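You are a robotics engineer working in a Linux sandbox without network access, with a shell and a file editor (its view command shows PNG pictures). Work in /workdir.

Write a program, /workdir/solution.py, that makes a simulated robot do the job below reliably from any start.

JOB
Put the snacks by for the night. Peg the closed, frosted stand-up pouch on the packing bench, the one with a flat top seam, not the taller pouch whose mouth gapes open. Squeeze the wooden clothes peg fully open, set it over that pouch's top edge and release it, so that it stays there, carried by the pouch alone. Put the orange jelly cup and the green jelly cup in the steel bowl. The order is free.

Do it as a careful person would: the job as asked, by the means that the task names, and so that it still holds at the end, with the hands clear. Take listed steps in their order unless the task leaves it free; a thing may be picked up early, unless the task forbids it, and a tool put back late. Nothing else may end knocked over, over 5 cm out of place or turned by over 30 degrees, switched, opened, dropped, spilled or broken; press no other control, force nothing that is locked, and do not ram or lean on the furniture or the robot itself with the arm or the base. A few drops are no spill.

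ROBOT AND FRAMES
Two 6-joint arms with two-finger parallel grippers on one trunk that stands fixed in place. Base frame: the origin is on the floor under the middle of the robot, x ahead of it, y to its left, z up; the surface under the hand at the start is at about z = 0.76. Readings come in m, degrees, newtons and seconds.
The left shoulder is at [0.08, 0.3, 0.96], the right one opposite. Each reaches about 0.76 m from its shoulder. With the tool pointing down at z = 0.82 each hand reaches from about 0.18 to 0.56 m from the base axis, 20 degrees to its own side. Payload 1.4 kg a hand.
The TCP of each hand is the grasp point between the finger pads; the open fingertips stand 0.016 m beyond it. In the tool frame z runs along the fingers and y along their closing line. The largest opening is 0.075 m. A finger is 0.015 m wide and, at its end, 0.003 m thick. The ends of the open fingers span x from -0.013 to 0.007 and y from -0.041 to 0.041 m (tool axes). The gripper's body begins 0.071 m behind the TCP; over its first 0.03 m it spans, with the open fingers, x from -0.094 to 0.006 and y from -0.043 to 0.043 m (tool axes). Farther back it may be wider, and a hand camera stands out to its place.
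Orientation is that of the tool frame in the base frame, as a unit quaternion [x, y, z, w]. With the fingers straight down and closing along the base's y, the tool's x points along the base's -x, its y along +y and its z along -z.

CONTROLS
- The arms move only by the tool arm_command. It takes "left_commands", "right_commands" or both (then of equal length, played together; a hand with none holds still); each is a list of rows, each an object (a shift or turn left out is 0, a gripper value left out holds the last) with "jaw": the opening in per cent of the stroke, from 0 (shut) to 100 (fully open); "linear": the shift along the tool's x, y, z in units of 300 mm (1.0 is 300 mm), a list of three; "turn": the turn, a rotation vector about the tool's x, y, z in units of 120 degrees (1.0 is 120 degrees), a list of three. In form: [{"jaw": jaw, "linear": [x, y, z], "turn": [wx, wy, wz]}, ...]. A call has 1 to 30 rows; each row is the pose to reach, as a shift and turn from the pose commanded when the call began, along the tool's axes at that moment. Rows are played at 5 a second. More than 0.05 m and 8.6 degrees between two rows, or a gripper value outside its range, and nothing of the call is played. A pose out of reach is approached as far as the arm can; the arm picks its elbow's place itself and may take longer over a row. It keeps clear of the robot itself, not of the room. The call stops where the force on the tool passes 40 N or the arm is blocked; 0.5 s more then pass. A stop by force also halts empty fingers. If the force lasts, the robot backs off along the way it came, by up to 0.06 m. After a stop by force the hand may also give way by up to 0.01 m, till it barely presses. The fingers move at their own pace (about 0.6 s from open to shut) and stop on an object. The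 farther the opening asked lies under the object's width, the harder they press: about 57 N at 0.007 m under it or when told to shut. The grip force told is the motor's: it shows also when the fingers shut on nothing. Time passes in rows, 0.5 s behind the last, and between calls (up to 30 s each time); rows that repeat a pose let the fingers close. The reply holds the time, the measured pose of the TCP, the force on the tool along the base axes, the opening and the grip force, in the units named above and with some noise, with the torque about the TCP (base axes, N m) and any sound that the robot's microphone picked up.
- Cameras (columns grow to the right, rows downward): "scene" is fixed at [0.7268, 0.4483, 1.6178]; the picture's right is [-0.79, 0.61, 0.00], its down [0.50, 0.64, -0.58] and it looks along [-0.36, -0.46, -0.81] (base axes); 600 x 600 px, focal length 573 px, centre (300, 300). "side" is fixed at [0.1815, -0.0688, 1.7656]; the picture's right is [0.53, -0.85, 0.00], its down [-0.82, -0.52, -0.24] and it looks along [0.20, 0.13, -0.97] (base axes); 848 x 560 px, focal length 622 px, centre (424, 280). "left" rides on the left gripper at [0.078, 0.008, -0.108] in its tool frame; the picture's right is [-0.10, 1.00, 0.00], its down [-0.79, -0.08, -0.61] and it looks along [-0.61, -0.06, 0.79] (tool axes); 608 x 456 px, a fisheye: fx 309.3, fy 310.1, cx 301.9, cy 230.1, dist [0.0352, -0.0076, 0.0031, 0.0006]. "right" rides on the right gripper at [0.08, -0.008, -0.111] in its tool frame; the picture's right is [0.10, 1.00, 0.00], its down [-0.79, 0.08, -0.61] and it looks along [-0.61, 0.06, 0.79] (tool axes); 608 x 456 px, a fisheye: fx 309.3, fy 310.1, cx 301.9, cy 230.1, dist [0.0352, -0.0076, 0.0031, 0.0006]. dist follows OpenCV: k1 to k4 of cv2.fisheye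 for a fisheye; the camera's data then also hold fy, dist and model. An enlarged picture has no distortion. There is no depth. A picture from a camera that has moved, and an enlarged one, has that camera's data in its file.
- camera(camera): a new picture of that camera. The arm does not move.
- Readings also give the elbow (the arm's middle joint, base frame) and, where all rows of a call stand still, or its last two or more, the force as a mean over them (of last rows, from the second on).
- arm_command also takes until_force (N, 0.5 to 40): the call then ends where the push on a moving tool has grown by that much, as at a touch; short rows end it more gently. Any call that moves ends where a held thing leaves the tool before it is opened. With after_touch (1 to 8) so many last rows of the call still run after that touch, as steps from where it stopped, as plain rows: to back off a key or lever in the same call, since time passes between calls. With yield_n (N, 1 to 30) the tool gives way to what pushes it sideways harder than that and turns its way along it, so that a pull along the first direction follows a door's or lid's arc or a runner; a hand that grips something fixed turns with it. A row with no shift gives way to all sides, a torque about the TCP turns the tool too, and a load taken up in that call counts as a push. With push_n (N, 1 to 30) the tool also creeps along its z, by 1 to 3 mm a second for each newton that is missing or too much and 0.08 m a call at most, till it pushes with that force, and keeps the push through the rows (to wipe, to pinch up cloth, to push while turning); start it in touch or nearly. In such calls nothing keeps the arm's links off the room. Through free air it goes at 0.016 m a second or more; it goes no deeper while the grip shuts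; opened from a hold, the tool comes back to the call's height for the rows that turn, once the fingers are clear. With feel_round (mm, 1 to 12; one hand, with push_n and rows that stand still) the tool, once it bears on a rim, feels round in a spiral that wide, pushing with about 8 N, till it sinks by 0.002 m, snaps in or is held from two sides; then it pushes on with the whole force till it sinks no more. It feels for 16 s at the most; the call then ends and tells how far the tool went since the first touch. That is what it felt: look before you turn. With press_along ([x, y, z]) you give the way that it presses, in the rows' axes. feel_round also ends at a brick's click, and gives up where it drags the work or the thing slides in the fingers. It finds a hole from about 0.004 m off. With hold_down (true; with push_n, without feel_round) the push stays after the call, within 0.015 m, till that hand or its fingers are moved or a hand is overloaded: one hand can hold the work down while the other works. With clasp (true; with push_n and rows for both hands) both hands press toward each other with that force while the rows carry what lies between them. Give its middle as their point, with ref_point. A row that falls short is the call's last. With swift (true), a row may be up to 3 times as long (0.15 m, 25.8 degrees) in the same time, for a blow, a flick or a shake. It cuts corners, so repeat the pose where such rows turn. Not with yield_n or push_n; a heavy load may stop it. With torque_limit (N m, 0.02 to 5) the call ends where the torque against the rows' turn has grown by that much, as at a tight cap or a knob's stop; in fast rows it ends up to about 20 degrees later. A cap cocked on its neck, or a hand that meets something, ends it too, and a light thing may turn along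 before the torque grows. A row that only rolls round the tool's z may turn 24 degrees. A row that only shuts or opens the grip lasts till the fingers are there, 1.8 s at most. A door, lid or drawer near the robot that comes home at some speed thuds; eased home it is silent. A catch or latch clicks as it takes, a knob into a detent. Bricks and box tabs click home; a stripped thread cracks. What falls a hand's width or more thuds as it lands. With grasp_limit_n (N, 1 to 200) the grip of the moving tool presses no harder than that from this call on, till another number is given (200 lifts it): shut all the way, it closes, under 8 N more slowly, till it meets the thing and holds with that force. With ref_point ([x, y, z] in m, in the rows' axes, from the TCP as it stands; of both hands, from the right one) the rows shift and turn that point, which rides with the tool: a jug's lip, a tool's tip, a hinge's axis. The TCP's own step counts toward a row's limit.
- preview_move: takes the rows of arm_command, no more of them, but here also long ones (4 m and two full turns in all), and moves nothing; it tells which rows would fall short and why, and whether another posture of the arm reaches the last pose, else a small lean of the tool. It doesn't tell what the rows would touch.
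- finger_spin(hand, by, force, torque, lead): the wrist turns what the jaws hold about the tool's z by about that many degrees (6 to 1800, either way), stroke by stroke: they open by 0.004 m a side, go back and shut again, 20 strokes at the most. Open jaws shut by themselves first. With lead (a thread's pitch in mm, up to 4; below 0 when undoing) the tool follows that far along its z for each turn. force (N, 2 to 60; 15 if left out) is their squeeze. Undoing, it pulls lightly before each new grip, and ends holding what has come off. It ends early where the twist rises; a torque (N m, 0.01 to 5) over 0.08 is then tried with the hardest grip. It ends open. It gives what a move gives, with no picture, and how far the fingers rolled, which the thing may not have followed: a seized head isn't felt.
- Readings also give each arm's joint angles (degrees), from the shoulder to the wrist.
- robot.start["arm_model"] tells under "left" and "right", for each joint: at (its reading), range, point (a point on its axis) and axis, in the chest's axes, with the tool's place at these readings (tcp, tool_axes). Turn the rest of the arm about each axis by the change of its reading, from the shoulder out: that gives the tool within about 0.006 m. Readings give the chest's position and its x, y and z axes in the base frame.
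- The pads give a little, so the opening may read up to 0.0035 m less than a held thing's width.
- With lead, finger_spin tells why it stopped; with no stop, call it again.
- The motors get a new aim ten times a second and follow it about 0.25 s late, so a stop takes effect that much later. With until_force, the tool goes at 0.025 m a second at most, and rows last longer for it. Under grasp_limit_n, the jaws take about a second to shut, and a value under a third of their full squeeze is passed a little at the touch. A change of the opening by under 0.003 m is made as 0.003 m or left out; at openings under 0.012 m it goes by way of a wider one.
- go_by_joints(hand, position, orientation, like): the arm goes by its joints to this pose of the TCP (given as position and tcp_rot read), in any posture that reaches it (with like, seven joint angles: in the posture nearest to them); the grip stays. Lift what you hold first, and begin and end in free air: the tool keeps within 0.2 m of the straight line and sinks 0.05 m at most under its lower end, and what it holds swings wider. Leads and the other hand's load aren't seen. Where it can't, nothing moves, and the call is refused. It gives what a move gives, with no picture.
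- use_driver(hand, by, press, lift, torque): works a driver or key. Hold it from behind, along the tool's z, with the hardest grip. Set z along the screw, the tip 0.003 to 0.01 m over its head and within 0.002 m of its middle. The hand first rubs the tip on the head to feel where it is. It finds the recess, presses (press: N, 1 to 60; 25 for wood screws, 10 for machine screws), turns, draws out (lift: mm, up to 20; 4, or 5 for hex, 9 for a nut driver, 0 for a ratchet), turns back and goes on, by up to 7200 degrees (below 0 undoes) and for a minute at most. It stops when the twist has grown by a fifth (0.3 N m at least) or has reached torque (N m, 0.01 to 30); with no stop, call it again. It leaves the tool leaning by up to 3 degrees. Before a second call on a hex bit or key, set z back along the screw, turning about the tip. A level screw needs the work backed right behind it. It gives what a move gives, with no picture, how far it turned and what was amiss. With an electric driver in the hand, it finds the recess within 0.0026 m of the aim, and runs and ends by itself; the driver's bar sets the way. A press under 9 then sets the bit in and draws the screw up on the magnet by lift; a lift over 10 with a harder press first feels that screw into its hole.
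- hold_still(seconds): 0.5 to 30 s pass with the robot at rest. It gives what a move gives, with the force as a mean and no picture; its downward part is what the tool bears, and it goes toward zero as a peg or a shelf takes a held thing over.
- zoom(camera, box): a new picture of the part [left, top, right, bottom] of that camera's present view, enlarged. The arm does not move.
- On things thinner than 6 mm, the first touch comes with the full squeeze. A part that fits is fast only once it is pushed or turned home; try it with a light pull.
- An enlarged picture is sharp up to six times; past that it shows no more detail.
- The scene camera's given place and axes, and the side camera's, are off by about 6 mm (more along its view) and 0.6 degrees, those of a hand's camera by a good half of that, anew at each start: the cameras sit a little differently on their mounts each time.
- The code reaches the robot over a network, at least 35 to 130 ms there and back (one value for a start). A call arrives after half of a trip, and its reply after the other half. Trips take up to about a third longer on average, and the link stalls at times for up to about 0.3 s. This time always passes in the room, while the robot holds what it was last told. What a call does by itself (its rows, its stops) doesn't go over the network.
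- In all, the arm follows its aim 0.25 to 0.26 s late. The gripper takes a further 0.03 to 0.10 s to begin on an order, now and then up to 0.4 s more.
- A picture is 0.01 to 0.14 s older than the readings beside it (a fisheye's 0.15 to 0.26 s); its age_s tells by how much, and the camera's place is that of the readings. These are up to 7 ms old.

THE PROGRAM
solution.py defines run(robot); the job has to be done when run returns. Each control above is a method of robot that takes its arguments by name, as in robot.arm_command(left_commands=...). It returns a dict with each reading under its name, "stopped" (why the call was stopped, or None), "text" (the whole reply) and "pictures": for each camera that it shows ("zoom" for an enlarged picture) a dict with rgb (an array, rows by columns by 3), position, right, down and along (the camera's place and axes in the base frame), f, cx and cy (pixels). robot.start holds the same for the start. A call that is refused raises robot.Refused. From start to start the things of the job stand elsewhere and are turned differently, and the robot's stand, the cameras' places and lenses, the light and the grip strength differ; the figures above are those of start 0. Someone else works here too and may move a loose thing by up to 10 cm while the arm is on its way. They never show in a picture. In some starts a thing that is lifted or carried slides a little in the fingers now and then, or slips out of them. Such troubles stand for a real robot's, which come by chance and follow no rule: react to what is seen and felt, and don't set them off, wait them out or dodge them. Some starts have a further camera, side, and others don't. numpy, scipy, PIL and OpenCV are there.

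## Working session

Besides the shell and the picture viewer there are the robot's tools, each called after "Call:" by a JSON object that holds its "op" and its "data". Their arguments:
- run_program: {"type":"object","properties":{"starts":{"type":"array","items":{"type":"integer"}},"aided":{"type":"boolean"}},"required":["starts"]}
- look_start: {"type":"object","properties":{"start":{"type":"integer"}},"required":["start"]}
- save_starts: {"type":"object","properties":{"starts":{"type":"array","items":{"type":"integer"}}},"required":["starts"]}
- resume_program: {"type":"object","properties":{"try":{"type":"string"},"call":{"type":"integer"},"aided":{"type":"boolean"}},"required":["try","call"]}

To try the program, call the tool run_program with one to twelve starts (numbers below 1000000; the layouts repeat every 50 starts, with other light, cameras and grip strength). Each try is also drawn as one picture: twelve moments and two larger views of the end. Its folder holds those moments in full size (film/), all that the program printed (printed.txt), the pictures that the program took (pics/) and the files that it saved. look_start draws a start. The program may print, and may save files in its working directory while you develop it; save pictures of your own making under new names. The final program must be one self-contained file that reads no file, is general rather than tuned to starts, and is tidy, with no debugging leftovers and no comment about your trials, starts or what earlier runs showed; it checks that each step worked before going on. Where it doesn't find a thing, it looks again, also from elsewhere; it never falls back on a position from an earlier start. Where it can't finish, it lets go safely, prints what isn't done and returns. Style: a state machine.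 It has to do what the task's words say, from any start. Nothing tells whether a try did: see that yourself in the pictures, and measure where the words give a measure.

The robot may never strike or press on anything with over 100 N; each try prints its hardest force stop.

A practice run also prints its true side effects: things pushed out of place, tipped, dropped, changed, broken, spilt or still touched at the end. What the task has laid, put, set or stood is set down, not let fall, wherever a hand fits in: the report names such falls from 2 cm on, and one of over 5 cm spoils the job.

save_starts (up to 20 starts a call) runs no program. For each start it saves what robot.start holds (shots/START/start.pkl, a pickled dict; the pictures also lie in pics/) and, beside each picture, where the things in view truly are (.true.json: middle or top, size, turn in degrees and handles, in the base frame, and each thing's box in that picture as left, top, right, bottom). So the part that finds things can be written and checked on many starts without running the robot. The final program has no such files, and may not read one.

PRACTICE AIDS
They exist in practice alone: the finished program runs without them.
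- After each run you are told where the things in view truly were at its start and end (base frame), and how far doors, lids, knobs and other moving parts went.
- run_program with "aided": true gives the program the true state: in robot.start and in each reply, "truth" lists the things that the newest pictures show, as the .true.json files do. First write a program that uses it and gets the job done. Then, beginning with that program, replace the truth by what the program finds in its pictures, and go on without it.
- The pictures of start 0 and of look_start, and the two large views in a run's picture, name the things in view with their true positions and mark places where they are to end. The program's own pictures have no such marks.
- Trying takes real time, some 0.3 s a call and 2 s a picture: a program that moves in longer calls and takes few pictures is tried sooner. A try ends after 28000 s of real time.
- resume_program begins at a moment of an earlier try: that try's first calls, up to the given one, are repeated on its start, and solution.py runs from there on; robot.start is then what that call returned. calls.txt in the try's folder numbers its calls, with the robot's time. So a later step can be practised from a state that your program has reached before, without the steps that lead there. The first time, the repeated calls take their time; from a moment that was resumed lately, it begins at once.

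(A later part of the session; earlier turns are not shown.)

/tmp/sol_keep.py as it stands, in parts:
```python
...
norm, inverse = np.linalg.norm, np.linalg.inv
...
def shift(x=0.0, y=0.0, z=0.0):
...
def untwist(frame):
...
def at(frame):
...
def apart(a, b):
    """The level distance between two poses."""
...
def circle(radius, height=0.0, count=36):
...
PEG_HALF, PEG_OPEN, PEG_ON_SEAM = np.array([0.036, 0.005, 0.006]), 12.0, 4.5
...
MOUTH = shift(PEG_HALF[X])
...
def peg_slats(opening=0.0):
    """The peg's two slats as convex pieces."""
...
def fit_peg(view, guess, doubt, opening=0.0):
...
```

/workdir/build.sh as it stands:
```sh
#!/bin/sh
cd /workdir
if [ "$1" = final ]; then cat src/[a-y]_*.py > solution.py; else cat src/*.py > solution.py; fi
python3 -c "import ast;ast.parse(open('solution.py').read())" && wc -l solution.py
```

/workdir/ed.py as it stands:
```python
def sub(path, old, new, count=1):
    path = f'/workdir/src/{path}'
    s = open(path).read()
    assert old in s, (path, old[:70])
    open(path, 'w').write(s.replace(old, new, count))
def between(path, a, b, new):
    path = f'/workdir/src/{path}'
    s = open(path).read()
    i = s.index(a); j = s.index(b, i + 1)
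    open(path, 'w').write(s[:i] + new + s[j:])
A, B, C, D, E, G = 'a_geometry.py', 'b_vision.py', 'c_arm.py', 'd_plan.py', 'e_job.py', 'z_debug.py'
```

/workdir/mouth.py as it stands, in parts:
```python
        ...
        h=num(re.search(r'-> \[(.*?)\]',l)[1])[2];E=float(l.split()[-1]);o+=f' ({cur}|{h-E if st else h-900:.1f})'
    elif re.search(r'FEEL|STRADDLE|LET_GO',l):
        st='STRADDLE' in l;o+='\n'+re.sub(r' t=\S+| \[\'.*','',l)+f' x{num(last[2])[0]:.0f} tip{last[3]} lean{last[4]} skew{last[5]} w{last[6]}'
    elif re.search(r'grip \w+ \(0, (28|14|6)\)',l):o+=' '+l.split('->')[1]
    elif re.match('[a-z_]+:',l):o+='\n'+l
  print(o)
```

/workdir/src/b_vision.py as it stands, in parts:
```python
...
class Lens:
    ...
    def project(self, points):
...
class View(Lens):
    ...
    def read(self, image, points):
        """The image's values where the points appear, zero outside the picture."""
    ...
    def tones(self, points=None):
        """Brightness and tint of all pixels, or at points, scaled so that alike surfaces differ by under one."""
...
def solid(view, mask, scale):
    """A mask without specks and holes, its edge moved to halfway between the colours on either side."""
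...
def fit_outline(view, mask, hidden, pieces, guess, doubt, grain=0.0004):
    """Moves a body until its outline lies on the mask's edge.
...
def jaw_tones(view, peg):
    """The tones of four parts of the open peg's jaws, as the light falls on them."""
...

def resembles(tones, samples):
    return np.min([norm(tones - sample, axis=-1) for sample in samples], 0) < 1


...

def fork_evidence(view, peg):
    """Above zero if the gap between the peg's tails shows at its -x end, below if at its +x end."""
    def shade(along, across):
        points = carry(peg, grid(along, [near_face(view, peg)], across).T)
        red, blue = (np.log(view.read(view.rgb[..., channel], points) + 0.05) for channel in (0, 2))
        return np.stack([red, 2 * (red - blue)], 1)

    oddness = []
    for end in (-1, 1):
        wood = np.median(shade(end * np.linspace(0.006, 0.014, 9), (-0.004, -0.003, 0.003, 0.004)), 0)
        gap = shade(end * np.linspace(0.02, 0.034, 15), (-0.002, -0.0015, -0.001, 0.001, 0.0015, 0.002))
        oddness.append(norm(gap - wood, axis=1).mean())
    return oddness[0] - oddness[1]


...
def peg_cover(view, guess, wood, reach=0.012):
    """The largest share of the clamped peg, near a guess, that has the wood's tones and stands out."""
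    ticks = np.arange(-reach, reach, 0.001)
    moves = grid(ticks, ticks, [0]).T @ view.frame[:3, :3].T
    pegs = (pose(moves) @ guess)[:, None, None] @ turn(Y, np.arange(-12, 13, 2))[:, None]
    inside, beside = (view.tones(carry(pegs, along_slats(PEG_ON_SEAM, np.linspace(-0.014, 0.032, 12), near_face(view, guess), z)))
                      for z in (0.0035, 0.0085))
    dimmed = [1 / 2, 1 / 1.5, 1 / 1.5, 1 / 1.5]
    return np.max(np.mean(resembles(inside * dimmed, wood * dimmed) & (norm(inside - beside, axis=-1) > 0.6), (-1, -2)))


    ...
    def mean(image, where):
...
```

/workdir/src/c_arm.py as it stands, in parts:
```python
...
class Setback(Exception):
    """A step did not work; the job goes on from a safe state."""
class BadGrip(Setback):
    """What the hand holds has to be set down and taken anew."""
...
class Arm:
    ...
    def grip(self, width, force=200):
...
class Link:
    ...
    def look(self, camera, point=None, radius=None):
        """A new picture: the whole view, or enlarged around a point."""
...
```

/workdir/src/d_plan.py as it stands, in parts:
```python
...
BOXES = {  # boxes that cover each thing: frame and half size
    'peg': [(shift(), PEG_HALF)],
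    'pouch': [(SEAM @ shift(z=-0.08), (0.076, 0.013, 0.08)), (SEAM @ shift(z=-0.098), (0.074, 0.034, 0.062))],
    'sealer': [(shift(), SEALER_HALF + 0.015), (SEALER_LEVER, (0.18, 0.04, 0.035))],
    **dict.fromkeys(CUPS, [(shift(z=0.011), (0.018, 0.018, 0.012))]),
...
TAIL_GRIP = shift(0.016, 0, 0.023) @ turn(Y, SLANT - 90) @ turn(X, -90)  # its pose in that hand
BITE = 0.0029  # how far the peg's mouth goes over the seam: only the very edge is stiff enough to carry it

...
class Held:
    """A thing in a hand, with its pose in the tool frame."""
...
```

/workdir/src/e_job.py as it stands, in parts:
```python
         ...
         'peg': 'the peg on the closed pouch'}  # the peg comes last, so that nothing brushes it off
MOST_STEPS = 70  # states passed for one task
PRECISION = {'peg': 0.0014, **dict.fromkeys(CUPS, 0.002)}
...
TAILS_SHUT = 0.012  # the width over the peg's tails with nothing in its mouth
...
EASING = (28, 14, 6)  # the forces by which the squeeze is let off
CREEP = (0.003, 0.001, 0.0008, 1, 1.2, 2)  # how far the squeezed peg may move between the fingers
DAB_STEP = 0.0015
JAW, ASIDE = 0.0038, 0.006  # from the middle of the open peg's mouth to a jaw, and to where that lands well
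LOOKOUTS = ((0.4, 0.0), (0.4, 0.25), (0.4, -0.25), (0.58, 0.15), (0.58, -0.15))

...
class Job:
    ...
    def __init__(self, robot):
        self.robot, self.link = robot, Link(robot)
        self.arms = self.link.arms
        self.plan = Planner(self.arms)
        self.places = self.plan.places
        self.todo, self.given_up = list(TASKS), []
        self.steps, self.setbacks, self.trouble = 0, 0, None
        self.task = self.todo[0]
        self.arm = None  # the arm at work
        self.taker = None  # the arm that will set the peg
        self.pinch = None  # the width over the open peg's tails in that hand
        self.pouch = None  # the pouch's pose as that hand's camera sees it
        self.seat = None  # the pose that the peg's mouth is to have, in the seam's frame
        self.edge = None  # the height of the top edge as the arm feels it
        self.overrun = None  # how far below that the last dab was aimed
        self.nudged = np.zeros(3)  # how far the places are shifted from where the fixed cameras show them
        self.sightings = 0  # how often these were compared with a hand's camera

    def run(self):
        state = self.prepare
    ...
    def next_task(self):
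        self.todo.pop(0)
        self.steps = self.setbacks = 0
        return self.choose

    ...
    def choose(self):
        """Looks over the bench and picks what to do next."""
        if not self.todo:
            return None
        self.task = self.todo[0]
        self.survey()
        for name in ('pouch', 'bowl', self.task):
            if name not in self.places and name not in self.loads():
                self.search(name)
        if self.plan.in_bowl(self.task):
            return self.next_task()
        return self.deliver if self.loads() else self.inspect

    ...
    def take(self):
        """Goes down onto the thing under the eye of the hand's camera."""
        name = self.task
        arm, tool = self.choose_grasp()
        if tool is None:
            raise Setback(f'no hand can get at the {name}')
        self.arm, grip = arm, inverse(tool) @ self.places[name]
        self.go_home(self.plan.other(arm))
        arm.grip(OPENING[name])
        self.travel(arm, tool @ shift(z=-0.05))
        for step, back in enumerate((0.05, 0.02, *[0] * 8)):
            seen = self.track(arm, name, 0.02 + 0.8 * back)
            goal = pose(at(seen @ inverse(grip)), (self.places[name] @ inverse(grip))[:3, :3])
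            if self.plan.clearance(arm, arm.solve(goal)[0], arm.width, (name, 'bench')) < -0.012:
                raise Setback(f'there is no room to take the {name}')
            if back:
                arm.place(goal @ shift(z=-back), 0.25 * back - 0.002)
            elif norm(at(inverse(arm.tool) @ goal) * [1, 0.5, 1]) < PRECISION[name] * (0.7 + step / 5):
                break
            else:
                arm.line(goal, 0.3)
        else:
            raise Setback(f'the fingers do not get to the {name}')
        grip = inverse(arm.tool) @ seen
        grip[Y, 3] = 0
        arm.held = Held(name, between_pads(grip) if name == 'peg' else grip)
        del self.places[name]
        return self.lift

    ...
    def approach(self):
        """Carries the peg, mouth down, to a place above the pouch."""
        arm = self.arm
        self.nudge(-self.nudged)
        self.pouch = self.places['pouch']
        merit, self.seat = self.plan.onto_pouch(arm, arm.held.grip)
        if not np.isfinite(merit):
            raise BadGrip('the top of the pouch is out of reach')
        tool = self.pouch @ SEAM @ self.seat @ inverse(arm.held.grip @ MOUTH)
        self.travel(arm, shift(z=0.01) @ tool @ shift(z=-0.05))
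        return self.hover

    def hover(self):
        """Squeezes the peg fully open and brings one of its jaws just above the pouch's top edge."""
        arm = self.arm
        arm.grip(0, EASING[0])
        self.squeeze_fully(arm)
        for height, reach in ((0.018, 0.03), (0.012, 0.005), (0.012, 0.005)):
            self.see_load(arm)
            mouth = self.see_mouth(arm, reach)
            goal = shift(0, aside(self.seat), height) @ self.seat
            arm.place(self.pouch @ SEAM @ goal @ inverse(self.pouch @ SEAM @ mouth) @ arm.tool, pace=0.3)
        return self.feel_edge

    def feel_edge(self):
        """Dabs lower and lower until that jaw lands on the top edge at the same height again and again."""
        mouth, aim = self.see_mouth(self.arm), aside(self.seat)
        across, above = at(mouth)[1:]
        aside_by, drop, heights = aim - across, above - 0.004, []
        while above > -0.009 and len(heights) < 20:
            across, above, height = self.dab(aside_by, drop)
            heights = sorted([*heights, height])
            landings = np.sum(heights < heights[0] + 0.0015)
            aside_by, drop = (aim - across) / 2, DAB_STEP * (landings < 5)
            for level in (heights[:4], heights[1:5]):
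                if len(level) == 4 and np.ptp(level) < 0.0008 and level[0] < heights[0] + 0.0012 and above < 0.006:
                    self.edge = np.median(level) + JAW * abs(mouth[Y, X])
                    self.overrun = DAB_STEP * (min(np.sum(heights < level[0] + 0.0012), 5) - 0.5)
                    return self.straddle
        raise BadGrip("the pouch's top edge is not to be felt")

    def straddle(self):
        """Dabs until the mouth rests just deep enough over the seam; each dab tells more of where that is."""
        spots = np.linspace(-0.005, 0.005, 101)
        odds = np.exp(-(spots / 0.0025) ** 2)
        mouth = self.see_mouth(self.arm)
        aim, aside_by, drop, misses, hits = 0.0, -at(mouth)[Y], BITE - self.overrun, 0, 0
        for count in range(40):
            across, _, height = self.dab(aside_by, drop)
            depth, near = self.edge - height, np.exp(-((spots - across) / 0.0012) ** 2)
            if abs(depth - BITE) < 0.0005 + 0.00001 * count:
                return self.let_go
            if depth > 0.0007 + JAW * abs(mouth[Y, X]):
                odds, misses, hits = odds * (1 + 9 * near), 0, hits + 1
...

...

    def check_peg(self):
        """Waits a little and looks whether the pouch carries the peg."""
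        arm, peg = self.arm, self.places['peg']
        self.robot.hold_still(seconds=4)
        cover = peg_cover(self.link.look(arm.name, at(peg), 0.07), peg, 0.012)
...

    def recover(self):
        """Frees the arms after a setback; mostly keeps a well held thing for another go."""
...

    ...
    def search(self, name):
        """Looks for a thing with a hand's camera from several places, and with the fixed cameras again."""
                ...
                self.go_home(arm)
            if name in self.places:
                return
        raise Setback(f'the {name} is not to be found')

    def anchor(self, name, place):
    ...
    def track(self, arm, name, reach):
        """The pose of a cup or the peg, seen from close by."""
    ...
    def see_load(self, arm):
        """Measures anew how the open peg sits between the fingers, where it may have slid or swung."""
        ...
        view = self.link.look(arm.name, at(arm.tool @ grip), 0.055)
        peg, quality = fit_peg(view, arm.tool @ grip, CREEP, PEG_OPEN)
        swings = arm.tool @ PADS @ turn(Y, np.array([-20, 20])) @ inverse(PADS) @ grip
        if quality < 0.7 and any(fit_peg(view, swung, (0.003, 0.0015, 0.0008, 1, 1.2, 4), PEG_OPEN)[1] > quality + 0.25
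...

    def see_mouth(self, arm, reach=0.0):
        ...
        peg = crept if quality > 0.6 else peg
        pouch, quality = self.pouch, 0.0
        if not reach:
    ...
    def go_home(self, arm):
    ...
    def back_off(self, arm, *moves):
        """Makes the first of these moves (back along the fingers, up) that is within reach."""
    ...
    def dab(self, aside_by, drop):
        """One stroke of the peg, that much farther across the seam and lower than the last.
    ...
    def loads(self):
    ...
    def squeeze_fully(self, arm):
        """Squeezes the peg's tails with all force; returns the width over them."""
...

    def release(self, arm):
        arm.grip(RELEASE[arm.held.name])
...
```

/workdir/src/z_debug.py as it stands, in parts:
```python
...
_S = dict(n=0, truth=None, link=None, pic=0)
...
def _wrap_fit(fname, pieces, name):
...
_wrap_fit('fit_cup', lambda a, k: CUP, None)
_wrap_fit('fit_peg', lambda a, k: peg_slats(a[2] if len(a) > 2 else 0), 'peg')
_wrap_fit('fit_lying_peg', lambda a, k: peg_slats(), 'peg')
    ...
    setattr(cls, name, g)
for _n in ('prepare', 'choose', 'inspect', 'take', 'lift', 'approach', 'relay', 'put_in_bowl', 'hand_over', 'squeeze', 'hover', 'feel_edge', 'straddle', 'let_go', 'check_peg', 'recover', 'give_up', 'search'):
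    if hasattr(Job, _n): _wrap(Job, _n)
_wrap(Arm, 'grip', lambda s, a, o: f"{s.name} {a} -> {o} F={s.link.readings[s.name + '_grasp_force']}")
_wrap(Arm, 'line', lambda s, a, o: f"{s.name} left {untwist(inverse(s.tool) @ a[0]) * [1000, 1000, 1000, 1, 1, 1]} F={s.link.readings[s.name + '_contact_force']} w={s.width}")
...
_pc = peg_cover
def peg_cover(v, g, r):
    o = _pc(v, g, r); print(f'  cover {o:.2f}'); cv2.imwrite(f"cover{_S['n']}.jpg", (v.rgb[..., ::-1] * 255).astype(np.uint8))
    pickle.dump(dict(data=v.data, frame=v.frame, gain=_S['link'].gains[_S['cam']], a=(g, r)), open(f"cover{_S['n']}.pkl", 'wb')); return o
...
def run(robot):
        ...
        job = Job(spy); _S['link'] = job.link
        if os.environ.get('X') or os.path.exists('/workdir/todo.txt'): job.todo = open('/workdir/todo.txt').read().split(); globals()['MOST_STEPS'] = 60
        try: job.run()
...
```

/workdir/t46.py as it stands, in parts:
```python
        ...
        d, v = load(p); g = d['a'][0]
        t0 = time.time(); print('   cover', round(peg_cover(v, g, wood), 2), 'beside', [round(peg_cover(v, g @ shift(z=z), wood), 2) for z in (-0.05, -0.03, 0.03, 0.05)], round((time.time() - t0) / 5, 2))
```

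View /workdir/v/m.png

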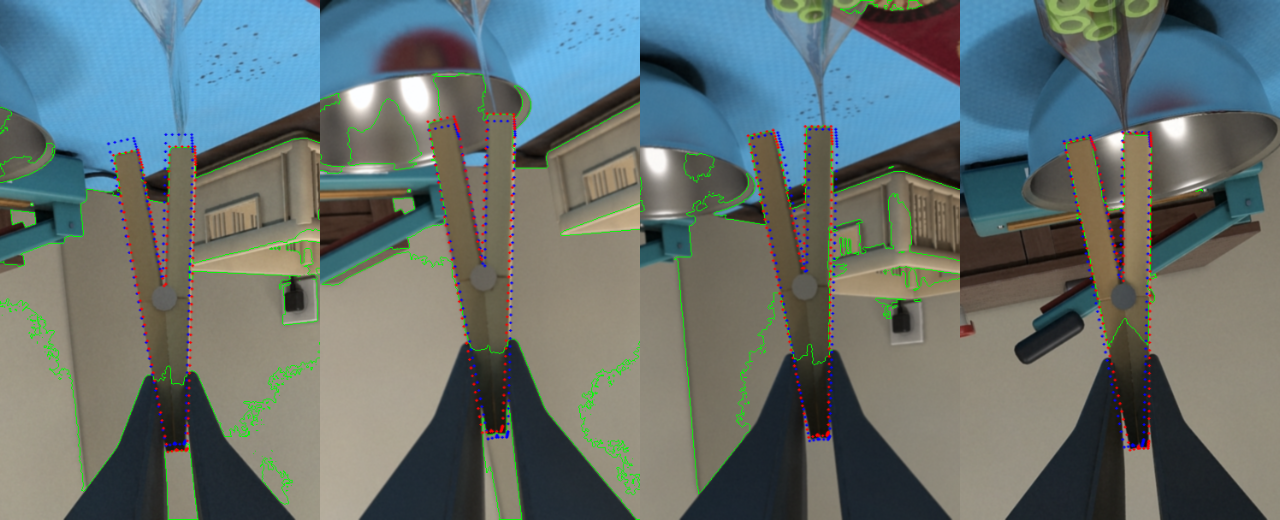

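```bash
cd /workdir && cat > p1.py <<'EOF'
from ed import *
between(B, "def resembles(tones, samples):", "def fork_evidence", '''def unlikeness(tones, samples):
    return np.min([norm(tones - sample, axis=-1) for sample in samples], 0)


def fit_open_peg(view, guess, doubt):
    """Fits the peg in the hand by its jaws; the fingers shade its tails."""
    scale, unlike = view.scale(at(guess)), unlikeness(view.tones(), jaw_tones(view, guess))
    tails = np.zeros(unlike.shape, np.uint8)
    cv2.circle(tails, np.int32(view.project(at(guess @ shift(-0.028)))), int(0.022 * scale), 1, -1)
    return max((fit_outline(view, solid(view, unlike < limit, scale), tails, peg_slats(PEG_OPEN), guess, doubt, 0.0003)
                for limit in (0.5, 0.9)), key=second)


''')
sub(B, "np.mean(resembles(inside * dimmed, wood * dimmed) & (norm", "np.mean((unlikeness(inside * dimmed, wood * dimmed) < 1) & (norm")
EOF
python3 p1.py; sed -i 's/^        sw = .*/        sw = np.round(untwist(inverse(g) @ o1)[3:], 1)/; s/^    for p in glob.glob(run + .\/cover/    for p in [] and glob.glob(run + '"'"'\/cover/' t46.py; time python3 t46.py
```

```text
070_start1/fit081.pkl 0.95 0.93 [-0.6  1.3 -0. ] [-0.2  2.2 -0.5] [1.1 0.3 1. ]
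070_start1/fit085.pkl 0.89 0.96 [-0.9  1.8 -0. ] [-1.2  2.4 -0.7] [1.  0.4 1.2]
070_start19/fit102.pkl 0.84 0.98 [-0.4  1.2  0. ] [-1.1  1.6 -0.4] [ 0.  -0.1  0.6]
070_start19/fit106.pkl 0.82 0.98 [-0.4  1.1  0. ] [-0.8  0.8 -0.5] [-0.   0.   0.2]
070_start2/fit097.pkl 0.95 0.95 [ 0.  -0.4 -0. ] [ 1.8 -1.  -0.8] [ 0.3  1.3 -1.9]
070_start2/fit105.pkl 0.97 0.94 [-0.2  0.4 -0. ] [-0.3  0.5 -0.4] [ 0.7  0.5 -0.2]
070_start3/fit095.pkl 1.00 0.99 [-0.2  0.5  0. ] [-0.1  1.4  0.4] [ 0.1 -0.4  1. ]
070_start3/fit099.pkl 0.97 0.97 [-0.2  0.6  0. ] [-0.3  1.2  0.5] [ 0.8 -0.4  0.9]
071_start19/fit115.pkl 0.84 0.97 [-0.6  1.3  0. ] [-0.6  2.6 -1.1] [-0.2  0.6  0.4]
071_start19/fit122.pkl 0.81 0.97 [-0.3  1.   0. ] [-0.8  1.8 -1.2] [0.  0.7 0.8]
071_start2/fit097.pkl 1.00 0.95 [ 0.1 -0.1 -0.1] [ 1.3  0.9 -1.4] [1.5 1.5 0.5]
071_start2/fit102.pkl 0.99 0.95 [ 0.1 -0.3 -0.1] [ 0.3  0.2 -0.8] [1.1 0.9 0.3]
071_start5/fit083.pkl 0.65 0.94 [ 0.2 -0.2 -0. ] [ 1.1 -0.9 -1.2] [2.1 0.5 1. ]
071_start5/fit087.pkl 0.80 0.95 [ 0.4 -0.8 -0.1] [ 0.4  0.3 -0.8] [1.8 0.3 1.1]
075_start15/fit116.pkl 0.67 1.00 [-0.6  1.4 -0. ] [0.6 1.5 1.2] [ 0.4 -0.6  1.3]
075_start15/fit122.pkl 0.72 0.97 [-0.6  1.5 -0. ] [-1.   1.4  0.2] [ 1.2  0.8 -0.3]
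075_start6/fit091.pkl 0.85 0.91 [ 0.2 -0.2 -0.1] [-1.6 -3.4  0.5] [ 1.1 -0.7 -1.9]
075_start6/fit100.pkl 0.86 0.98 [ 0.1 -0.2 -0. ] [-0.  -0.1  0.3] [ 1.2 -0.5  0.7]
075_start8/fit118.pkl 0.91 0.97 [ 1.  -2.6 -0.6] [ 1.9 -1.5 -0.3] [ 0.4 -0.4 -1.2]
075_start8/fit122.pkl 0.91 0.94 [-0.4  1.1  0. ] [-0.5  1.7 -0.3] [-0.2  0.   0.7]
075_start9/fit111.pkl 0.91 1.00 [ 0.   0.7 -0.1] [ 0.4 -0.6 -0.4] [ 1.5 -0.1  0.7]
075_start9/fit115.pkl 0.85 0.99 [ 0.2 -0.7 -0.1] [-0.4  0.6 -0.4] [ 1.2 -0.1  1.1]
079_start14/fit046.pkl 0.79 0.94 [-0.1  0.1  0. ] [ 1.3 -1.6  2.6] [ 1.1 -2.2 -2.4]
079_start14/fit053.pkl 0.85 0.98 [-0.4  0.9 -0. ] [-0.4 -0.3  2.3] [ 1.3 -1.7 -0.7]
079_start15/fit064.pkl 0.61 1.00 [-1.   0.7 -0. ] [0.4 1.8 1.2] [-0.1 -0.4  1.4]
079_start15/fit074.pkl 0.82 0.97 [-0.2  0.7 -0. ] [-0.  -0.1  0.9] [ 0.5 -0.2  0.2]
079_start19/fit123.pkl 0.78 0.97 [-0.6  1.5  0. ] [ 1.9  2.7 -0.6] [-0.1  0.2  0.7]
079_start19/fit129.pkl 0.83 0.98 [-0.5  1.1  0. ] [-0.2  1.1 -0.8] [0.3 0.3 0.5]
086_start14/fit052.pkl 0.76 0.95 [-0.3  0.9  0. ] [-0.2  0.1  0.8] [ 0.2  0.  -0.7]
086_start14/fit059.pkl 0.85 0.97 [-0.2  0.6 -0. ] [-0.3  1.2  0.5] [ 0.4  0.4 -0. ]
086_start17/fit065.pkl 0.90 0.99 [ 0.4 -0.6 -0. ] [ 0.8 -0.1 -0.5] [-0.6  0.5  0.6]
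086_start17/fit071.pkl 0.93 0.99 [-0.3  0.9  0. ] [-0.2 -0.2 -0.3] [-0.5 -0.2 -0. ]
086_start18/fit044.pkl 0.36 0.97 [ 0.3 -2.1 -0.3] [-0.3 -9.4  0.3] [-2.8  1.1 -9.5]
086_start18/fit055.pkl 0.35 0.96 [ 0.2 -3.  -0.2] [-0.4 -9.5  0.2] [-3.4  1.  -9.9]
real	0m17.751s
user	0m16.111s
sys	0m1.481s
```

```bash
cd /workdir && cat > p1.py <<'EOF'
from ed import *
sub(D, "    'peg': [(shift(), PEG_HALF)],\n", "    'peg': [(shift(), PEG_HALF)],\n    'perch': [(shift(), PEG_HALF + 0.005)],  # where the peg may still sit on the pouch\n")
sub(D, "BITE = 0.0029  #", "BITE, BITES = 0.0027, (0.0016, 0.0041)  #")
sub(E, "        self.steps, self.setbacks, self.trouble = 0, 0, None\n", "        self.steps = self.setbacks = self.searches = 0  # counted for each task\n        self.trouble = None\n")
sub(E, "        self.steps = self.setbacks = 0\n", "        self.steps = self.setbacks = self.searches = 0\n")
sub(E, "        self.overrun = None  # how far below that the last dab was aimed\n",
"""        self.overrun = None  # how far below that the last dab was aimed
        self.odds = None  # how likely the peg goes over the seam at each of the spots across it
        self.depth = None  # how far it has gone over the seam
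        self.wood = None  # its tones in the hand's camera
""")
sub(E, "LOOKOUTS =", "SPOTS = np.linspace(-0.005, 0.005, 101)\nLOOKOUTS =")
sub(E, "MOST_STEPS = 70 ", "MOST_STEPS = 100 ")
sub(E, """            if name not in self.places and name not in self.loads():
                self.search(name)
""", """            if name not in self.places and name not in self.loads() and not self.search(name):
                print(f'The {name} is not to be found.')
                self.searches += 1
                return self.choose if self.searches < 3 else self.give_up
""")
sub(E, """            if name in self.places:
                return
        raise Setback(f'the {name} is not to be found')
""", """            if name in self.places:
                return True
        return False
""")
sub(E, """            seen = self.track(arm, name, 0.02 + 0.8 * back)
""", """            seen = self.track(arm, name, 0.02 + 0.8 * back)
            if not step and apart(seen, tool @ grip) > 0.03:
                return self.take
""")
sub(E, "        self.pouch = self.places['pouch']\n        merit, self.seat", "        self.places.pop('perch', None)\n        self.pouch = self.places['pouch']\n        merit, self.seat")
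sub(E, """        arm.grip(0, EASING[0])
        self.squeeze_fully(arm)
        for height, reach""", """        self.squeeze_open(arm)
        for height, reach""")
sub(E, "                    return self.straddle\n", "                    self.odds = np.exp(-(SPOTS / 0.0025) ** 2)\n                    return self.straddle\n")
between(E, "        spots = np.linspace(-0.005, 0.005, 101)\n", "    def check_peg", '''        mouth, aim = self.see_mouth(self.arm), SPOTS[self.odds.argmax()]
        aside_by, drop, misses, hits = aim - at(mouth)[Y], BITE - self.overrun, 0, 0
        for count in range(40):
            across, _, height = self.dab(aside_by, drop)
            depth, near = self.edge - height, np.exp(-((SPOTS - across) / 0.0012) ** 2)
            if depth > 0.0007 + JAW * abs(mouth[Y, X]):
                self.odds, misses, hits = self.odds * (1 + 9 * near), 0, hits + 1
                aim, aside_by, drop = across, 0.0, max(0.8 / hits, 0.3) * (BITE - depth)
            elif depth < -0.001:
                aside_by, drop, misses = (aim - across) / 2, 0.3 * (BITE - depth) * (misses < 4), misses + 1
            else:
                self.odds, start = self.odds * (1 - 0.7 * near), (aim + across) / 2
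                aim = SPOTS[self.odds.argmax()]
                aside_by, drop, misses = aim - start, 0.0007 * (misses < 4), misses + 1
            if abs(depth - BITE) < 0.0006 + 0.00001 * count:
                self.depth = self.overrun = depth
                return self.ease
        raise BadGrip('the peg does not go over the seam')

    def ease(self):
        """Lets off the squeeze until the peg's spring bears on the seam; if the arm sags meanwhile, sets it anew."""
        arm = self.arm
        empty, mouth = (2 * TAILS_SHUT + arm.width) / 3, arm.held.grip @ MOUTH
        edge = at(arm.tool @ mouth)[Z] + self.depth
        for force in EASING:
            arm.grip(0, force)
            if not BITES[0] < edge - at(arm.tool @ mouth)[Z] < BITES[1]:
                self.squeeze_open(arm)
                self.see_load(arm)
                return self.straddle
            if arm.width > empty:
                self.squeeze_open(arm)
                raise BadGrip("the seam is not between the peg's jaws")
            if arm.squeeze > force + 10:
                raise BadGrip('the grip does not ease')
        return self.let_go

    def let_go(self):
        """Opens the fingers and draws them back from the peg."""
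        arm = self.arm
        self.places['perch'] = arm.tool @ arm.held.grip
        self.release(arm)
        arm.grip(0.045)
        self.back_off(arm, (0.03, 0), (0.02, 0.03))
        return self.check_peg

''')
between(E, "        arm, peg = self.arm, self.places['peg']\n", "    def recover", '''        arm, peg = self.arm, self.places['perch']
        self.robot.hold_still(seconds=4)
        cover = peg_cover(self.link.look(arm.name, at(peg), 0.07), peg, self.wood)
        self.back_off(arm, (0.02, 0.04), (0, 0.04), (0.03, 0))
        self.go_home(arm)
        if cover < 0.85:
            raise Setback('the peg has not stayed on the pouch')
        return self.next_task()

''')
between(E, "        peg, quality = fit_peg(view, arm.tool @ grip, CREEP, PEG_OPEN)\n", "        pouch, quality = self.pouch, 0.0", '''        peg, quality = fit_open_peg(view, arm.tool @ grip, (0.003, 0.002, 0.001, 1, 1.2, 4))
        if quality < 0.5:
            raise BadGrip('the peg does not sit well between the fingers')
        arm.held, self.pinch, self.wood = Held('peg', inverse(arm.tool) @ peg), arm.width, jaw_tones(view, peg)
        if norm(untwist(inverse(grip) @ arm.held.grip)[3:]) > 14:
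            raise Setback('the peg has swung between the fingers')

    def see_mouth(self, arm, reach=0.0):
        """The pose of the held peg's mouth in the seam's frame; with a reach, the pouch is sought anew."""
        peg = arm.tool @ arm.held.grip
        view = self.link.look(arm.name, (at(peg) + at(self.pouch)) / 2, 0.065 + reach)
        crept, quality = fit_open_peg(view, peg, CREEP)
        peg = crept if quality > 0.6 else peg
''')
sub(E, "CREEP = (0.003, 0.001, 0.0008, 1, 1.2, 2)", "CREEP = (0.003, 0.0003, 0.0008, 0.5, 1.2, 0.7)")
sub(E, "    def release(self, arm):", '''    def squeeze_open(self, arm):
        """Squeezes the peg fully open in two steps, which spares it a jolt."""
        arm.grip(0, EASING[0])
        self.squeeze_fully(arm)

    def release(self, arm):''')
sub(G, "_wrap_fit('fit_peg', lambda a, k: peg_slats(a[2] if len(a) > 2 else 0), 'peg')", "_wrap_fit('fit_open_peg', lambda a, k: peg_slats(PEG_OPEN), 'peg')")
sub(G, "'straddle', 'let_go',", "'straddle', 'ease', 'let_go',")
sub(G, """F={s.link.readings[s.name + '_grasp_force']}")""", """F={s.link.readings[s.name + '_grasp_force']}" + (f' z={at(s.tool @ s.held.grip @ MOUTH)[Z] * 1000:.1f}' if s.held else ''))""")
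sub(G, "def peg_cover(v, g, r):\n    o = _pc(v, g, r);", "def peg_cover(v, g, r):\n    o = _pc(v, g, r); print('  truth', [(t.get('pivot'), t.get('now'), t.get('tilt'), t['centre']) for t in _S['truth'] or [] if 'peg' in t['name'] or 'green w' in t['name']]);")
sub(G, "'  cover', ", "'  cover', '  truth', ")
sub(G, "globals()['MOST_STEPS'] = 60", "globals()['MOST_STEPS'] = 70")
EOF
python3 p1.py && ./build.sh && grep -n "fit_peg\|wood_masks\|sharpen" src/*.py; python3 - <<'EOF'
s=open('/workdir/mouth.py').read()
s=s.replace("FEEL|STRADDLE|LET_GO","FEEL|STRADDLE|EASE").replace("o+=' '+l.split('->')[1]","o+=' '+l.split('->')[1].replace('F=','').replace('z=','')+';'").replace("elif re.match('[a-z_]+:',l):","elif re.match('[a-z_]+:|  truth|  cover',l):")
open('/workdir/mouth.py','w').write(s)
EOF
```

```text
1773 solution.py
```

Call:
{"op": "run_program", "data": {"starts": [14,18,64], "aided": true}}

```text
start 14: the program ran to its end; ended at 509 s after 250 calls; force stops 0; side effects: none; picture: runs/093_start14/film.png
truly, at the start (base frame, m): clothes peg jaw middle [0.397, -0.072, 0.769], turned to -0.0 degrees (shut 0.0, open 12.0); clothes peg middle [0.394, -0.076, 0.763], turned 53.0 degrees; green wafer roll pouch middle [0.611, 0.064, 0.84], turned 107.0 degrees; jelly cup middle [0.508, 0.112, 0.771], turned -174.0 degrees; steel mixing bowl middle [0.722, -0.194, 0.805], turned 145.0 degrees; jelly cup middle [0.481, -0.185, 0.771], turned -108.0 degrees; sealer timer dial middle [0.611, -0.415, 0.791], turned to 0.0 degrees (shut 0.0, open 240.0); memo pad middle [0.629, 0.28, 0.764], turned -110.0 degrees; clear wrapper middle [0.671, 0.311, 0.76], its own corners [[0.638, 0.349, 0.76], [0.63, 0.28, 0.76], [0.705, 0.272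, 0.76], [0.712, 0.341, 0.76]], 100% lying open; sealer arm middle [0.763, -0.42, 0.902], turned to -0.0 degrees (shut 0.0, open 20.0); heat sealer middle [0.78, -0.42, 0.809], turned -90.0 degrees; tea carton flap middle [0.777, 0.162, 0.768], turned to 52.0 degrees (shut 0.0, open 88.0)
truly, at the end (base frame, m): clothes peg jaw middle [0.584, 0.1, 0.95], turned to 5.6 degrees (shut 0.0, open 12.0); clothes peg middle [0.59, 0.101, 0.955], turned 85.0 degrees; green wafer roll pouch middle [0.608, 0.068, 0.84], turned 114.0 degrees; jelly cup middle [0.508, 0.112, 0.771], turned -174.0 degrees; steel mixing bowl middle [0.722, -0.194, 0.805], turned 145.0 degrees; jelly cup middle [0.481, -0.185, 0.771], turned -108.0 degrees; sealer timer dial middle [0.611, -0.415, 0.791], turned to 0.0 degrees (shut 0.0, open 240.0); memo pad middle [0.629, 0.28, 0.764], turned -110.0 degrees; clear wrapper middle [0.671, 0.311, 0.76], its own corners [[0.638, 0.349, 0.76], [0.63, 0.28, 0.76], [0.705, 0.272, 0.76], [0.712, 0.341, 0.76]], 100% lying open; sealer arm middle [0.763, -0.42, 0.902], turned to -0.0 degrees (shut 0.0, open 20.0)
truly, parts that move: clothes peg jaw turns from 0 (shut) to 12 (open) degrees: -0 at the start, -0 to 12 on the way, 5.6 at the end; sealer timer dial turns from 0 (shut) to 240 (open) degrees: 0 at the start, 0 to 0 on the way, 0 at the end; sealer arm turns from 0 (shut) to 20 (open) degrees: -0 at the start, -0 to -0 on the way, -0 at the end; tea carton flap turns from 0 (shut) to 88 (open) degrees: 52 at the start, 52 to 52 on the way, 52 at the end
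no side
All done.

start 18: the program ran to its end; ended at 241 s after 122 calls; force stops 0; side effects: none; picture: runs/093_start18/film.png
truly, at the start (base frame, m): clothes peg jaw middle [0.416, -0.041, 0.769], turned to -0.0 degrees (shut 0.0, open 12.0); clothes peg middle [0.412, -0.039, 0.763], turned -31.0 degrees; green wafer roll pouch middle [0.536, 0.065, 0.84], turned 71.0 degrees; jelly cup middle [0.365, 0.192, 0.771], turned 28.0 degrees; steel mixing bowl middle [0.752, -0.238, 0.805], turned -132.0 degrees; jelly cup middle [0.438, -0.099, 0.771], turned 165.0 degrees; memo pad middle [0.629, 0.23, 0.764], turned -110.0 degrees; sealer timer dial middle [0.611, -0.465, 0.791], turned to 0.0 degrees (shut 0.0, open 240.0); clear wrapper middle [0.671, 0.261, 0.76], its own corners [[0.638, 0.299, 0.76], [0.63, 0.23, 0.76], [0.705, 0.222, 0.76], [0.712, 0.291, 0.76]], 100% lying open; sealer arm middle [0.763, -0.47, 0.902], turned to -0.0 degrees (shut 0.0, open 20.0); heat sealer middle [0.78, -0.47, 0.809], turned -90.0 degrees; tea carton flap middle [0.777, 0.112, 0.768], turned to 52.0 degrees (shut 0.0, open 88.0)
truly, at the end (base frame, m): clothes peg jaw middle [0.516, 0.021, 0.949], turned to 4.0 degrees (shut 0.0, open 12.0); clothes peg middle [0.522, 0.019, 0.954], turned -66.0 degrees; green wafer roll pouch middle [0.535, 0.065, 0.84], turned 70.0 degrees; jelly cup middle [0.365, 0.192, 0.771], turned 28.0 degrees; steel mixing bowl middle [0.752, -0.238, 0.805], turned -132.0 degrees; jelly cup middle [0.438, -0.099, 0.771], turned 165.0 degrees; sealer timer dial middle [0.611, -0.465, 0.791], turned to 0.0 degrees (shut 0.0, open 240.0); memo pad middle [0.629, 0.23, 0.764], turned -110.0 degrees; clear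 wrapper middle [0.671, 0.261, 0.76], its own corners [[0.638, 0.299, 0.76], [0.63, 0.23, 0.76], [0.705, 0.222, 0.76], [0.712, 0.291, 0.76]], 100% lying open
truly, parts that move: clothes peg jaw turns from 0 (shut) to 12 (open) degrees: -0 at the start, -0 to 12 on the way, 4 at the end; sealer timer dial turns from 0 (shut) to 240 (open) degrees: 0 at the start, 0 to 0 on the way, 0 at the end; sealer arm turns from 0 (shut) to 20 (open) degrees: -0 at the start, -0 to -0 on the way, -0 at the end; tea carton flap turns from 0 (shut) to 88 (open) degrees: 52 at the start, 52 to 52 on the way, 52 at the end
no side
All done.

start 64: the program ran to its end; ended at 278 s after 145 calls; force stops 0; side effects: none; picture: runs/093_start64/film.png
truly, at the start (base frame, m): clothes peg jaw middle [0.397, -0.072, 0.769], turned to -0.0 degrees (shut 0.0, open 12.0); clothes peg middle [0.394, -0.076, 0.763], turned 53.0 degrees; green wafer roll pouch middle [0.611, 0.064, 0.84], turned 107.0 degrees; jelly cup middle [0.508, 0.112, 0.771], turned -174.0 degrees; steel mixing bowl middle [0.722, -0.194, 0.805], turned 145.0 degrees; jelly cup middle [0.481, -0.185, 0.771], turned -108.0 degrees; sealer timer dial middle [0.611, -0.415, 0.791], turned to 0.0 degrees (shut 0.0, open 240.0); memo pad middle [0.629, 0.28, 0.764], turned -110.0 degrees; clear wrapper middle [0.671, 0.311, 0.76], its own corners [[0.638, 0.349, 0.76], [0.63, 0.28, 0.76], [0.705, 0.272, 0.76], [0.712, 0.341, 0.76]], 100% lying open; sealer arm middle [0.763, -0.42, 0.902], turned to -0.0 degrees (shut 0.0, open 20.0); heat sealer middle [0.78, -0.42, 0.809], turned -90.0 degrees; tea carton flap middle [0.777, 0.162, 0.768], turned to 52.0 degrees (shut 0.0, open 88.0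)
truly, at the end (base frame, m): clothes peg jaw middle [0.596, 0.104, 0.948], turned to 5.4 degrees (shut 0.0, open 12.0); clothes peg middle [0.59, 0.101, 0.952], turned 101.0 degrees; green wafer roll pouch middle [0.611, 0.065, 0.84], turned 108.0 degrees; jelly cup middle [0.508, 0.112, 0.771], turned -174.0 degrees; steel mixing bowl middle [0.722, -0.194, 0.805], turned 145.0 degrees; jelly cup middle [0.481, -0.185, 0.771], turned -108.0 degrees; sealer timer dial middle [0.611, -0.415, 0.791], turned to 0.0 degrees (shut 0.0, open 240.0); memo pad middle [0.629, 0.28, 0.764], turned -110.0 degrees; clear wrapper middle [0.671, 0.311, 0.76], its own corners [[0.638, 0.349, 0.76], [0.63, 0.28, 0.76], [0.705, 0.272, 0.76], [0.712, 0.341, 0.76]], 100% lying open; sealer arm middle [0.763, -0.42, 0.902], turned to -0.0 degrees (shut 0.0, open 20.0)
truly, parts that move: clothes peg jaw turns from 0 (shut) to 12 (open) degrees: -0 at the start, -0 to 12 on the way, 5.4 at the end; sealer timer dial turns from 0 (shut) to 240 (open) degrees: 0 at the start, 0 to 0 on the way, 0 at the end; sealer arm turns from 0 (shut) to 20 (open) degrees: -0 at the start, -0 to -0 on the way, -0 at the end; tea carton flap turns from 0 (shut) to 88 (open) degrees: 52 at the start, 52 to 52 on the way, 52 at the end
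All done.
```

```bash
cd /workdir; python3 mouth.py 093_start14 093_start18 093_start64 | cut -c1-1500
```

```text
093_start14  0.0083 26.5 961.9;
[85] FEEL_EDGE x44 tip0.0 lean-2.3 skew-0.4 w0.0079 (7.4,6.5|8.8,5|32.2) (6.9,5.6|6.8,4|31.3) (7.0,1.6|7.3,0|27.8) (7.5,4.6|7.1,3|30.5) (6.9,1.4|7.2,0|27.3) (6.5,0.7|6.6,0|27.3) (6.3,0.7|5.1,0|27.2)
[100] STRADDLE x42 tip0.4 lean0.7 skew-1.3 w0.0076 (0.5,-5.5|0.9,-5|-5.5) (-0.9,0.6|-0.6,1|0.5) (-0.3,1.9|0.4,2|2.1) (0.2,-2.7|0.5,-2|-2.4)
[109] EASE x41 tip0.5 lean0.4 skew-3.1 w0.0076  0.0079 29.0 922.4;  0.0079 29.3 922.5;
[113] STRADDLE x41 tip0.5 lean0.4 skew-3.1 w0.0076 (0.1,-1.0|1.2,-1|-0.6) (0.4,-0.7|1.3,-1|-0.9) (0.5,-3.8|1.2,-4|-4.4) (-1.5,0.5|-0.9,-1|-0.5) (0.4,-0.7|2.0,-1|-1.3) (-0.3,-3.2|0.4,-4|-3.4) (-0.5,-3.3|-0.0,-4|-3.2)
[128] EASE x42 tip0.3 lean1.0 skew-5.3 w0.0076  0.0079 29.5 916.6;  0.0079 29.1 916.6;
[132] STRADDLE x42 tip0.3 lean1.0 skew-5.3 w0.0076 (-0.8,-4.9|0.1,-3|-3.2)
[135] EASE x41 tip0.2 lean0.4 skew-6.1 w0.0076  0.0079 29.0 923.7;  0.0086 18.3 922.2;  0.0079 26.9 917.3;
[140] STRADDLE x41 tip0.2 lean0.4 skew-6.1 w0.0076 (0.4,-3.3|0.7,-3|-2.8)
[143] EASE x41 tip0.2 lean0.2 skew-6.3 w0.0076  0.0079 29.1 924.0;  0.0086 17.9 922.7;  0.0079 26.3 917.6;
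[148] STRADDLE x41 tip0.2 lean0.2 skew-6.3 w0.0076 (-0.7,0.9|0.0,-4|-3.6) (-0.4,1.2|0.5,-3|-2.6)
[153] EASE x44 tip-0.1 lean2.5 skew-9.1 w0.0076  0.0079 28.5 925.1;  0.0086 18.1 921.9;  0.0079 26.0 921.3;
[158] STRADDLE x44 tip-0.1 lean2.5 skew-9.1 w0.0076 (-0.7,1.9|1.7,-4|-3.8) (-0.2,2.2|2.2,-3|-3.2)
[163] EASE x44 tip-0.1 lean1.5 skew-9.8 w0.0076  0.0079 28.4 924.7;  0.0086 17.5 924.5;  0.0094 9.4 922.9;  0.0083 26.0 920.1;
[169] STRADDLE x44 tip-0.1 lean1.5 skew-9.8 w0.0076 (-0.1,0.4|0.7,-1|-0.2) (0.3,2.8|1.9,0|1.3) (-0.5,1.3|0.4,-4|-3.4) (-1.4,-1.7|-0.4,-5|-5.1) (0.2,-1.2|1.2,-3|-2.2)
[180] EASE x44 tip-0.1 lean0.6 skew-10.5 w0.0076  0.0079 28.5 923.7;  0.0079 28.1 923.7;
[184] STRADDLE x44 tip-0.1 lean0.6 skew-10.5 w0.0076 (0.0,-3.2|1.4,-6|-4.9) (-1.9,1.3|-0.2,0|0.5) (0.0,0.4|1.7,-2|-1.3) (-0.6,0.2|0.9,-2|-1.6) (-0.4,0.5|0.9,-2|-1.7) (0.3,-0.0|2.0,-3|-1.7) (0.1,-2.0|1.9,-4|-3.0)
[199] EASE x43 tip0.3 lean0.6 skew-11.5 w0.0076  0.0079 28.2 924.7;  0.0079 17.0 919.1;  0.0079 26.7 919.0;
[204] STRADDLE x43 tip0.3 lean0.6 skew-11.5 w0.0076 (-0.7,3.5|0.4,1|1.2) (-0.2,-3.6|1.7,-5|-4.5) (-0.3,-0.8|1.2,-2|-2.2)
[211] EASE x42 tip0.2 lean1.6 skew-14.2 w0.0076  0.0079 28.5 924.9;  0.0079 16.6 921.9;  0.0079 25.9 921.8;
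[216] STRADDLE x42 tip0.2 lean1.6 skew-14.2 w0.0076 (-0.3,-2.0|0.9,-4|-3.4) (-0.9,-2.0|0.0,-3|-2.3)
[221] EASE x42 tip0.1 lean2.0 skew-14.0 w0.0076  0.0079 28.7 925.6;  0.0079 17.1 921.5;  0.0079 26.4 921.3;
[226] STRADDLE x42 tip0.1 lean2.0 skew-14.0 w0.0076 (-0.3,-0.7|0.4,-2|-1.9) (-0.8,-1.8|0.0,-3|-2.6)
[231] EASE x41 tip0.2 lean2.8 skew-13.7 w0.0076  0.0079 28.1 923.6;  0.0079 28.6 923.6;
[235] STRADDLE x41 tip0.2 lean2.8 skew-13.7 w0.0076 (0.2,-1.9|1.7,-4|-3.7) (-0.1,-1.5|0.0,-3|-2.8)
[240] EASE x42 tip0.2 lean2.1 skew-14.5 w0.0076  0.0076 28.5 924.2;  0.0079 16.7 924.6;  0.0094 7.4 924.3;
  truth [([0.587, 0.1, 0.954], 5.8, None, [0.584, 0.1, 0.949]), (None, None, 97, [0.59, 0.101, 0.954]), (None, None, 0, [0.608, 0.068, 0.84])]
  cover 1.00
093_start18  0.008 25.2 960.8;
[84] FEEL_EDGE x-45 tip0.2 lean0.3 skew0.5 w0.0073 (5.6,10.8|6.8,7|32.3) (6.0,10.0|6.1,6|31.7) (6.1,5.8|5.5,6|31.8) (5.9,7.2|5.6,8|32.9) (6.1,4.4|6.7,5|29.9) (5.8,2.4|5.6,3|27.9) (6.7,-0.4|6.8,0|25.2) (5.5,-0.4|5.3,0|25.2) (5.5,-0.6|5.3,0|25.0) (4.7,-0.2|4.4,0|25.0)
[105] STRADDLE x-46 tip1.2 lean-1.2 skew-0.6 w0.007 (1.5,0.0|0.9,1|0.4) (1.2,-4.9|1.3,-4|-4.3) (1.3,-2.9|1.3,-2|-2.3)
[112] EASE x-46 tip1.3 lean-0.8 skew-0.3 w0.007  0.0073 27.5 923.6;  0.0074 16.8 923.9;  0.0095 8.8 923.8;
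  truth [([0.519, 0.02, 0.954], 4.0, None, [0.516, 0.021, 0.949]), (None, None, 94, [0.522, 0.019, 0.954]), (None, None, 0, [0.535, 0.065, 0.84])]
  cover 1.00
093_start64  0.0083 26.1 961.0;
[86] FEEL_EDGE x44 tip0.2 lean-2.8 skew-0.6 w0.0077 (5.6,5.7|6.2,4|32.2) (6.5,4.2|6.6,3|30.9) (6.7,0.7|6.7,0|27.7) (6.6,1.4|6.7,0|28.2) (5.9,1.3|5.6,0|28.1) (6.8,0.9|6.6,0|27.5)
[99] STRADDLE x45 tip0.4 lean1.2 skew-0.5 w0.0077 (1.9,0.9|0.9,0|-0.3) (1.7,0.6|1.5,0|-0.5) (0.2,0.9|1.2,-3|-3.1)
[106] EASE x42 tip-0.5 lean0.8 skew0.3 w0.008  0.0083 28.7 924.2;  0.0083 28.1 924.3;
[110] STRADDLE x42 tip-0.5 lean0.8 skew0.3 w0.008 (-1.0,-1.0|-0.1,-4|-3.4) (-0.8,-0.6|-0.2,-2|-1.9) (-0.6,-0.2|-0.2,-4|-3.8) (-1.0,-0.6|-0.7,-3|-2.2)
[119] EASE x44 tip-0.6 lean0.3 skew-1.3 w0.008  0.0083 28.0 924.4;  0.009 17.9 923.8;  0.0083 26.2 920.9;
[124] STRADDLE x44 tip-0.6 lean0.3 skew-1.3 w0.008 (-1.3,-1.8|0.2,-5|-4.2) (-1.4,2.6|-0.9,0|0.2) (-0.6,-1.2|0.6,-4|-4.2) (0.0,-0.4|0.6,-1|-1.0) (-0.1,-1.2|0.0,-3|-2.4)
[135] EASE x45 tip0.4 lean0.7 skew-1.9 w0.0075  0.008 29.8 925.3;  0.0083 17.7 925.4;  0.0097 7.0 925.4;
  truth [([0.593, 0.102, 0.952], 5.4, None, [0.596, 0.104, 0.948]), (None, None, 88, [0.59, 0.101, 0.952]), (None, None, 0, [0.611, 0.065, 0.84])]
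  cover 1.00
```

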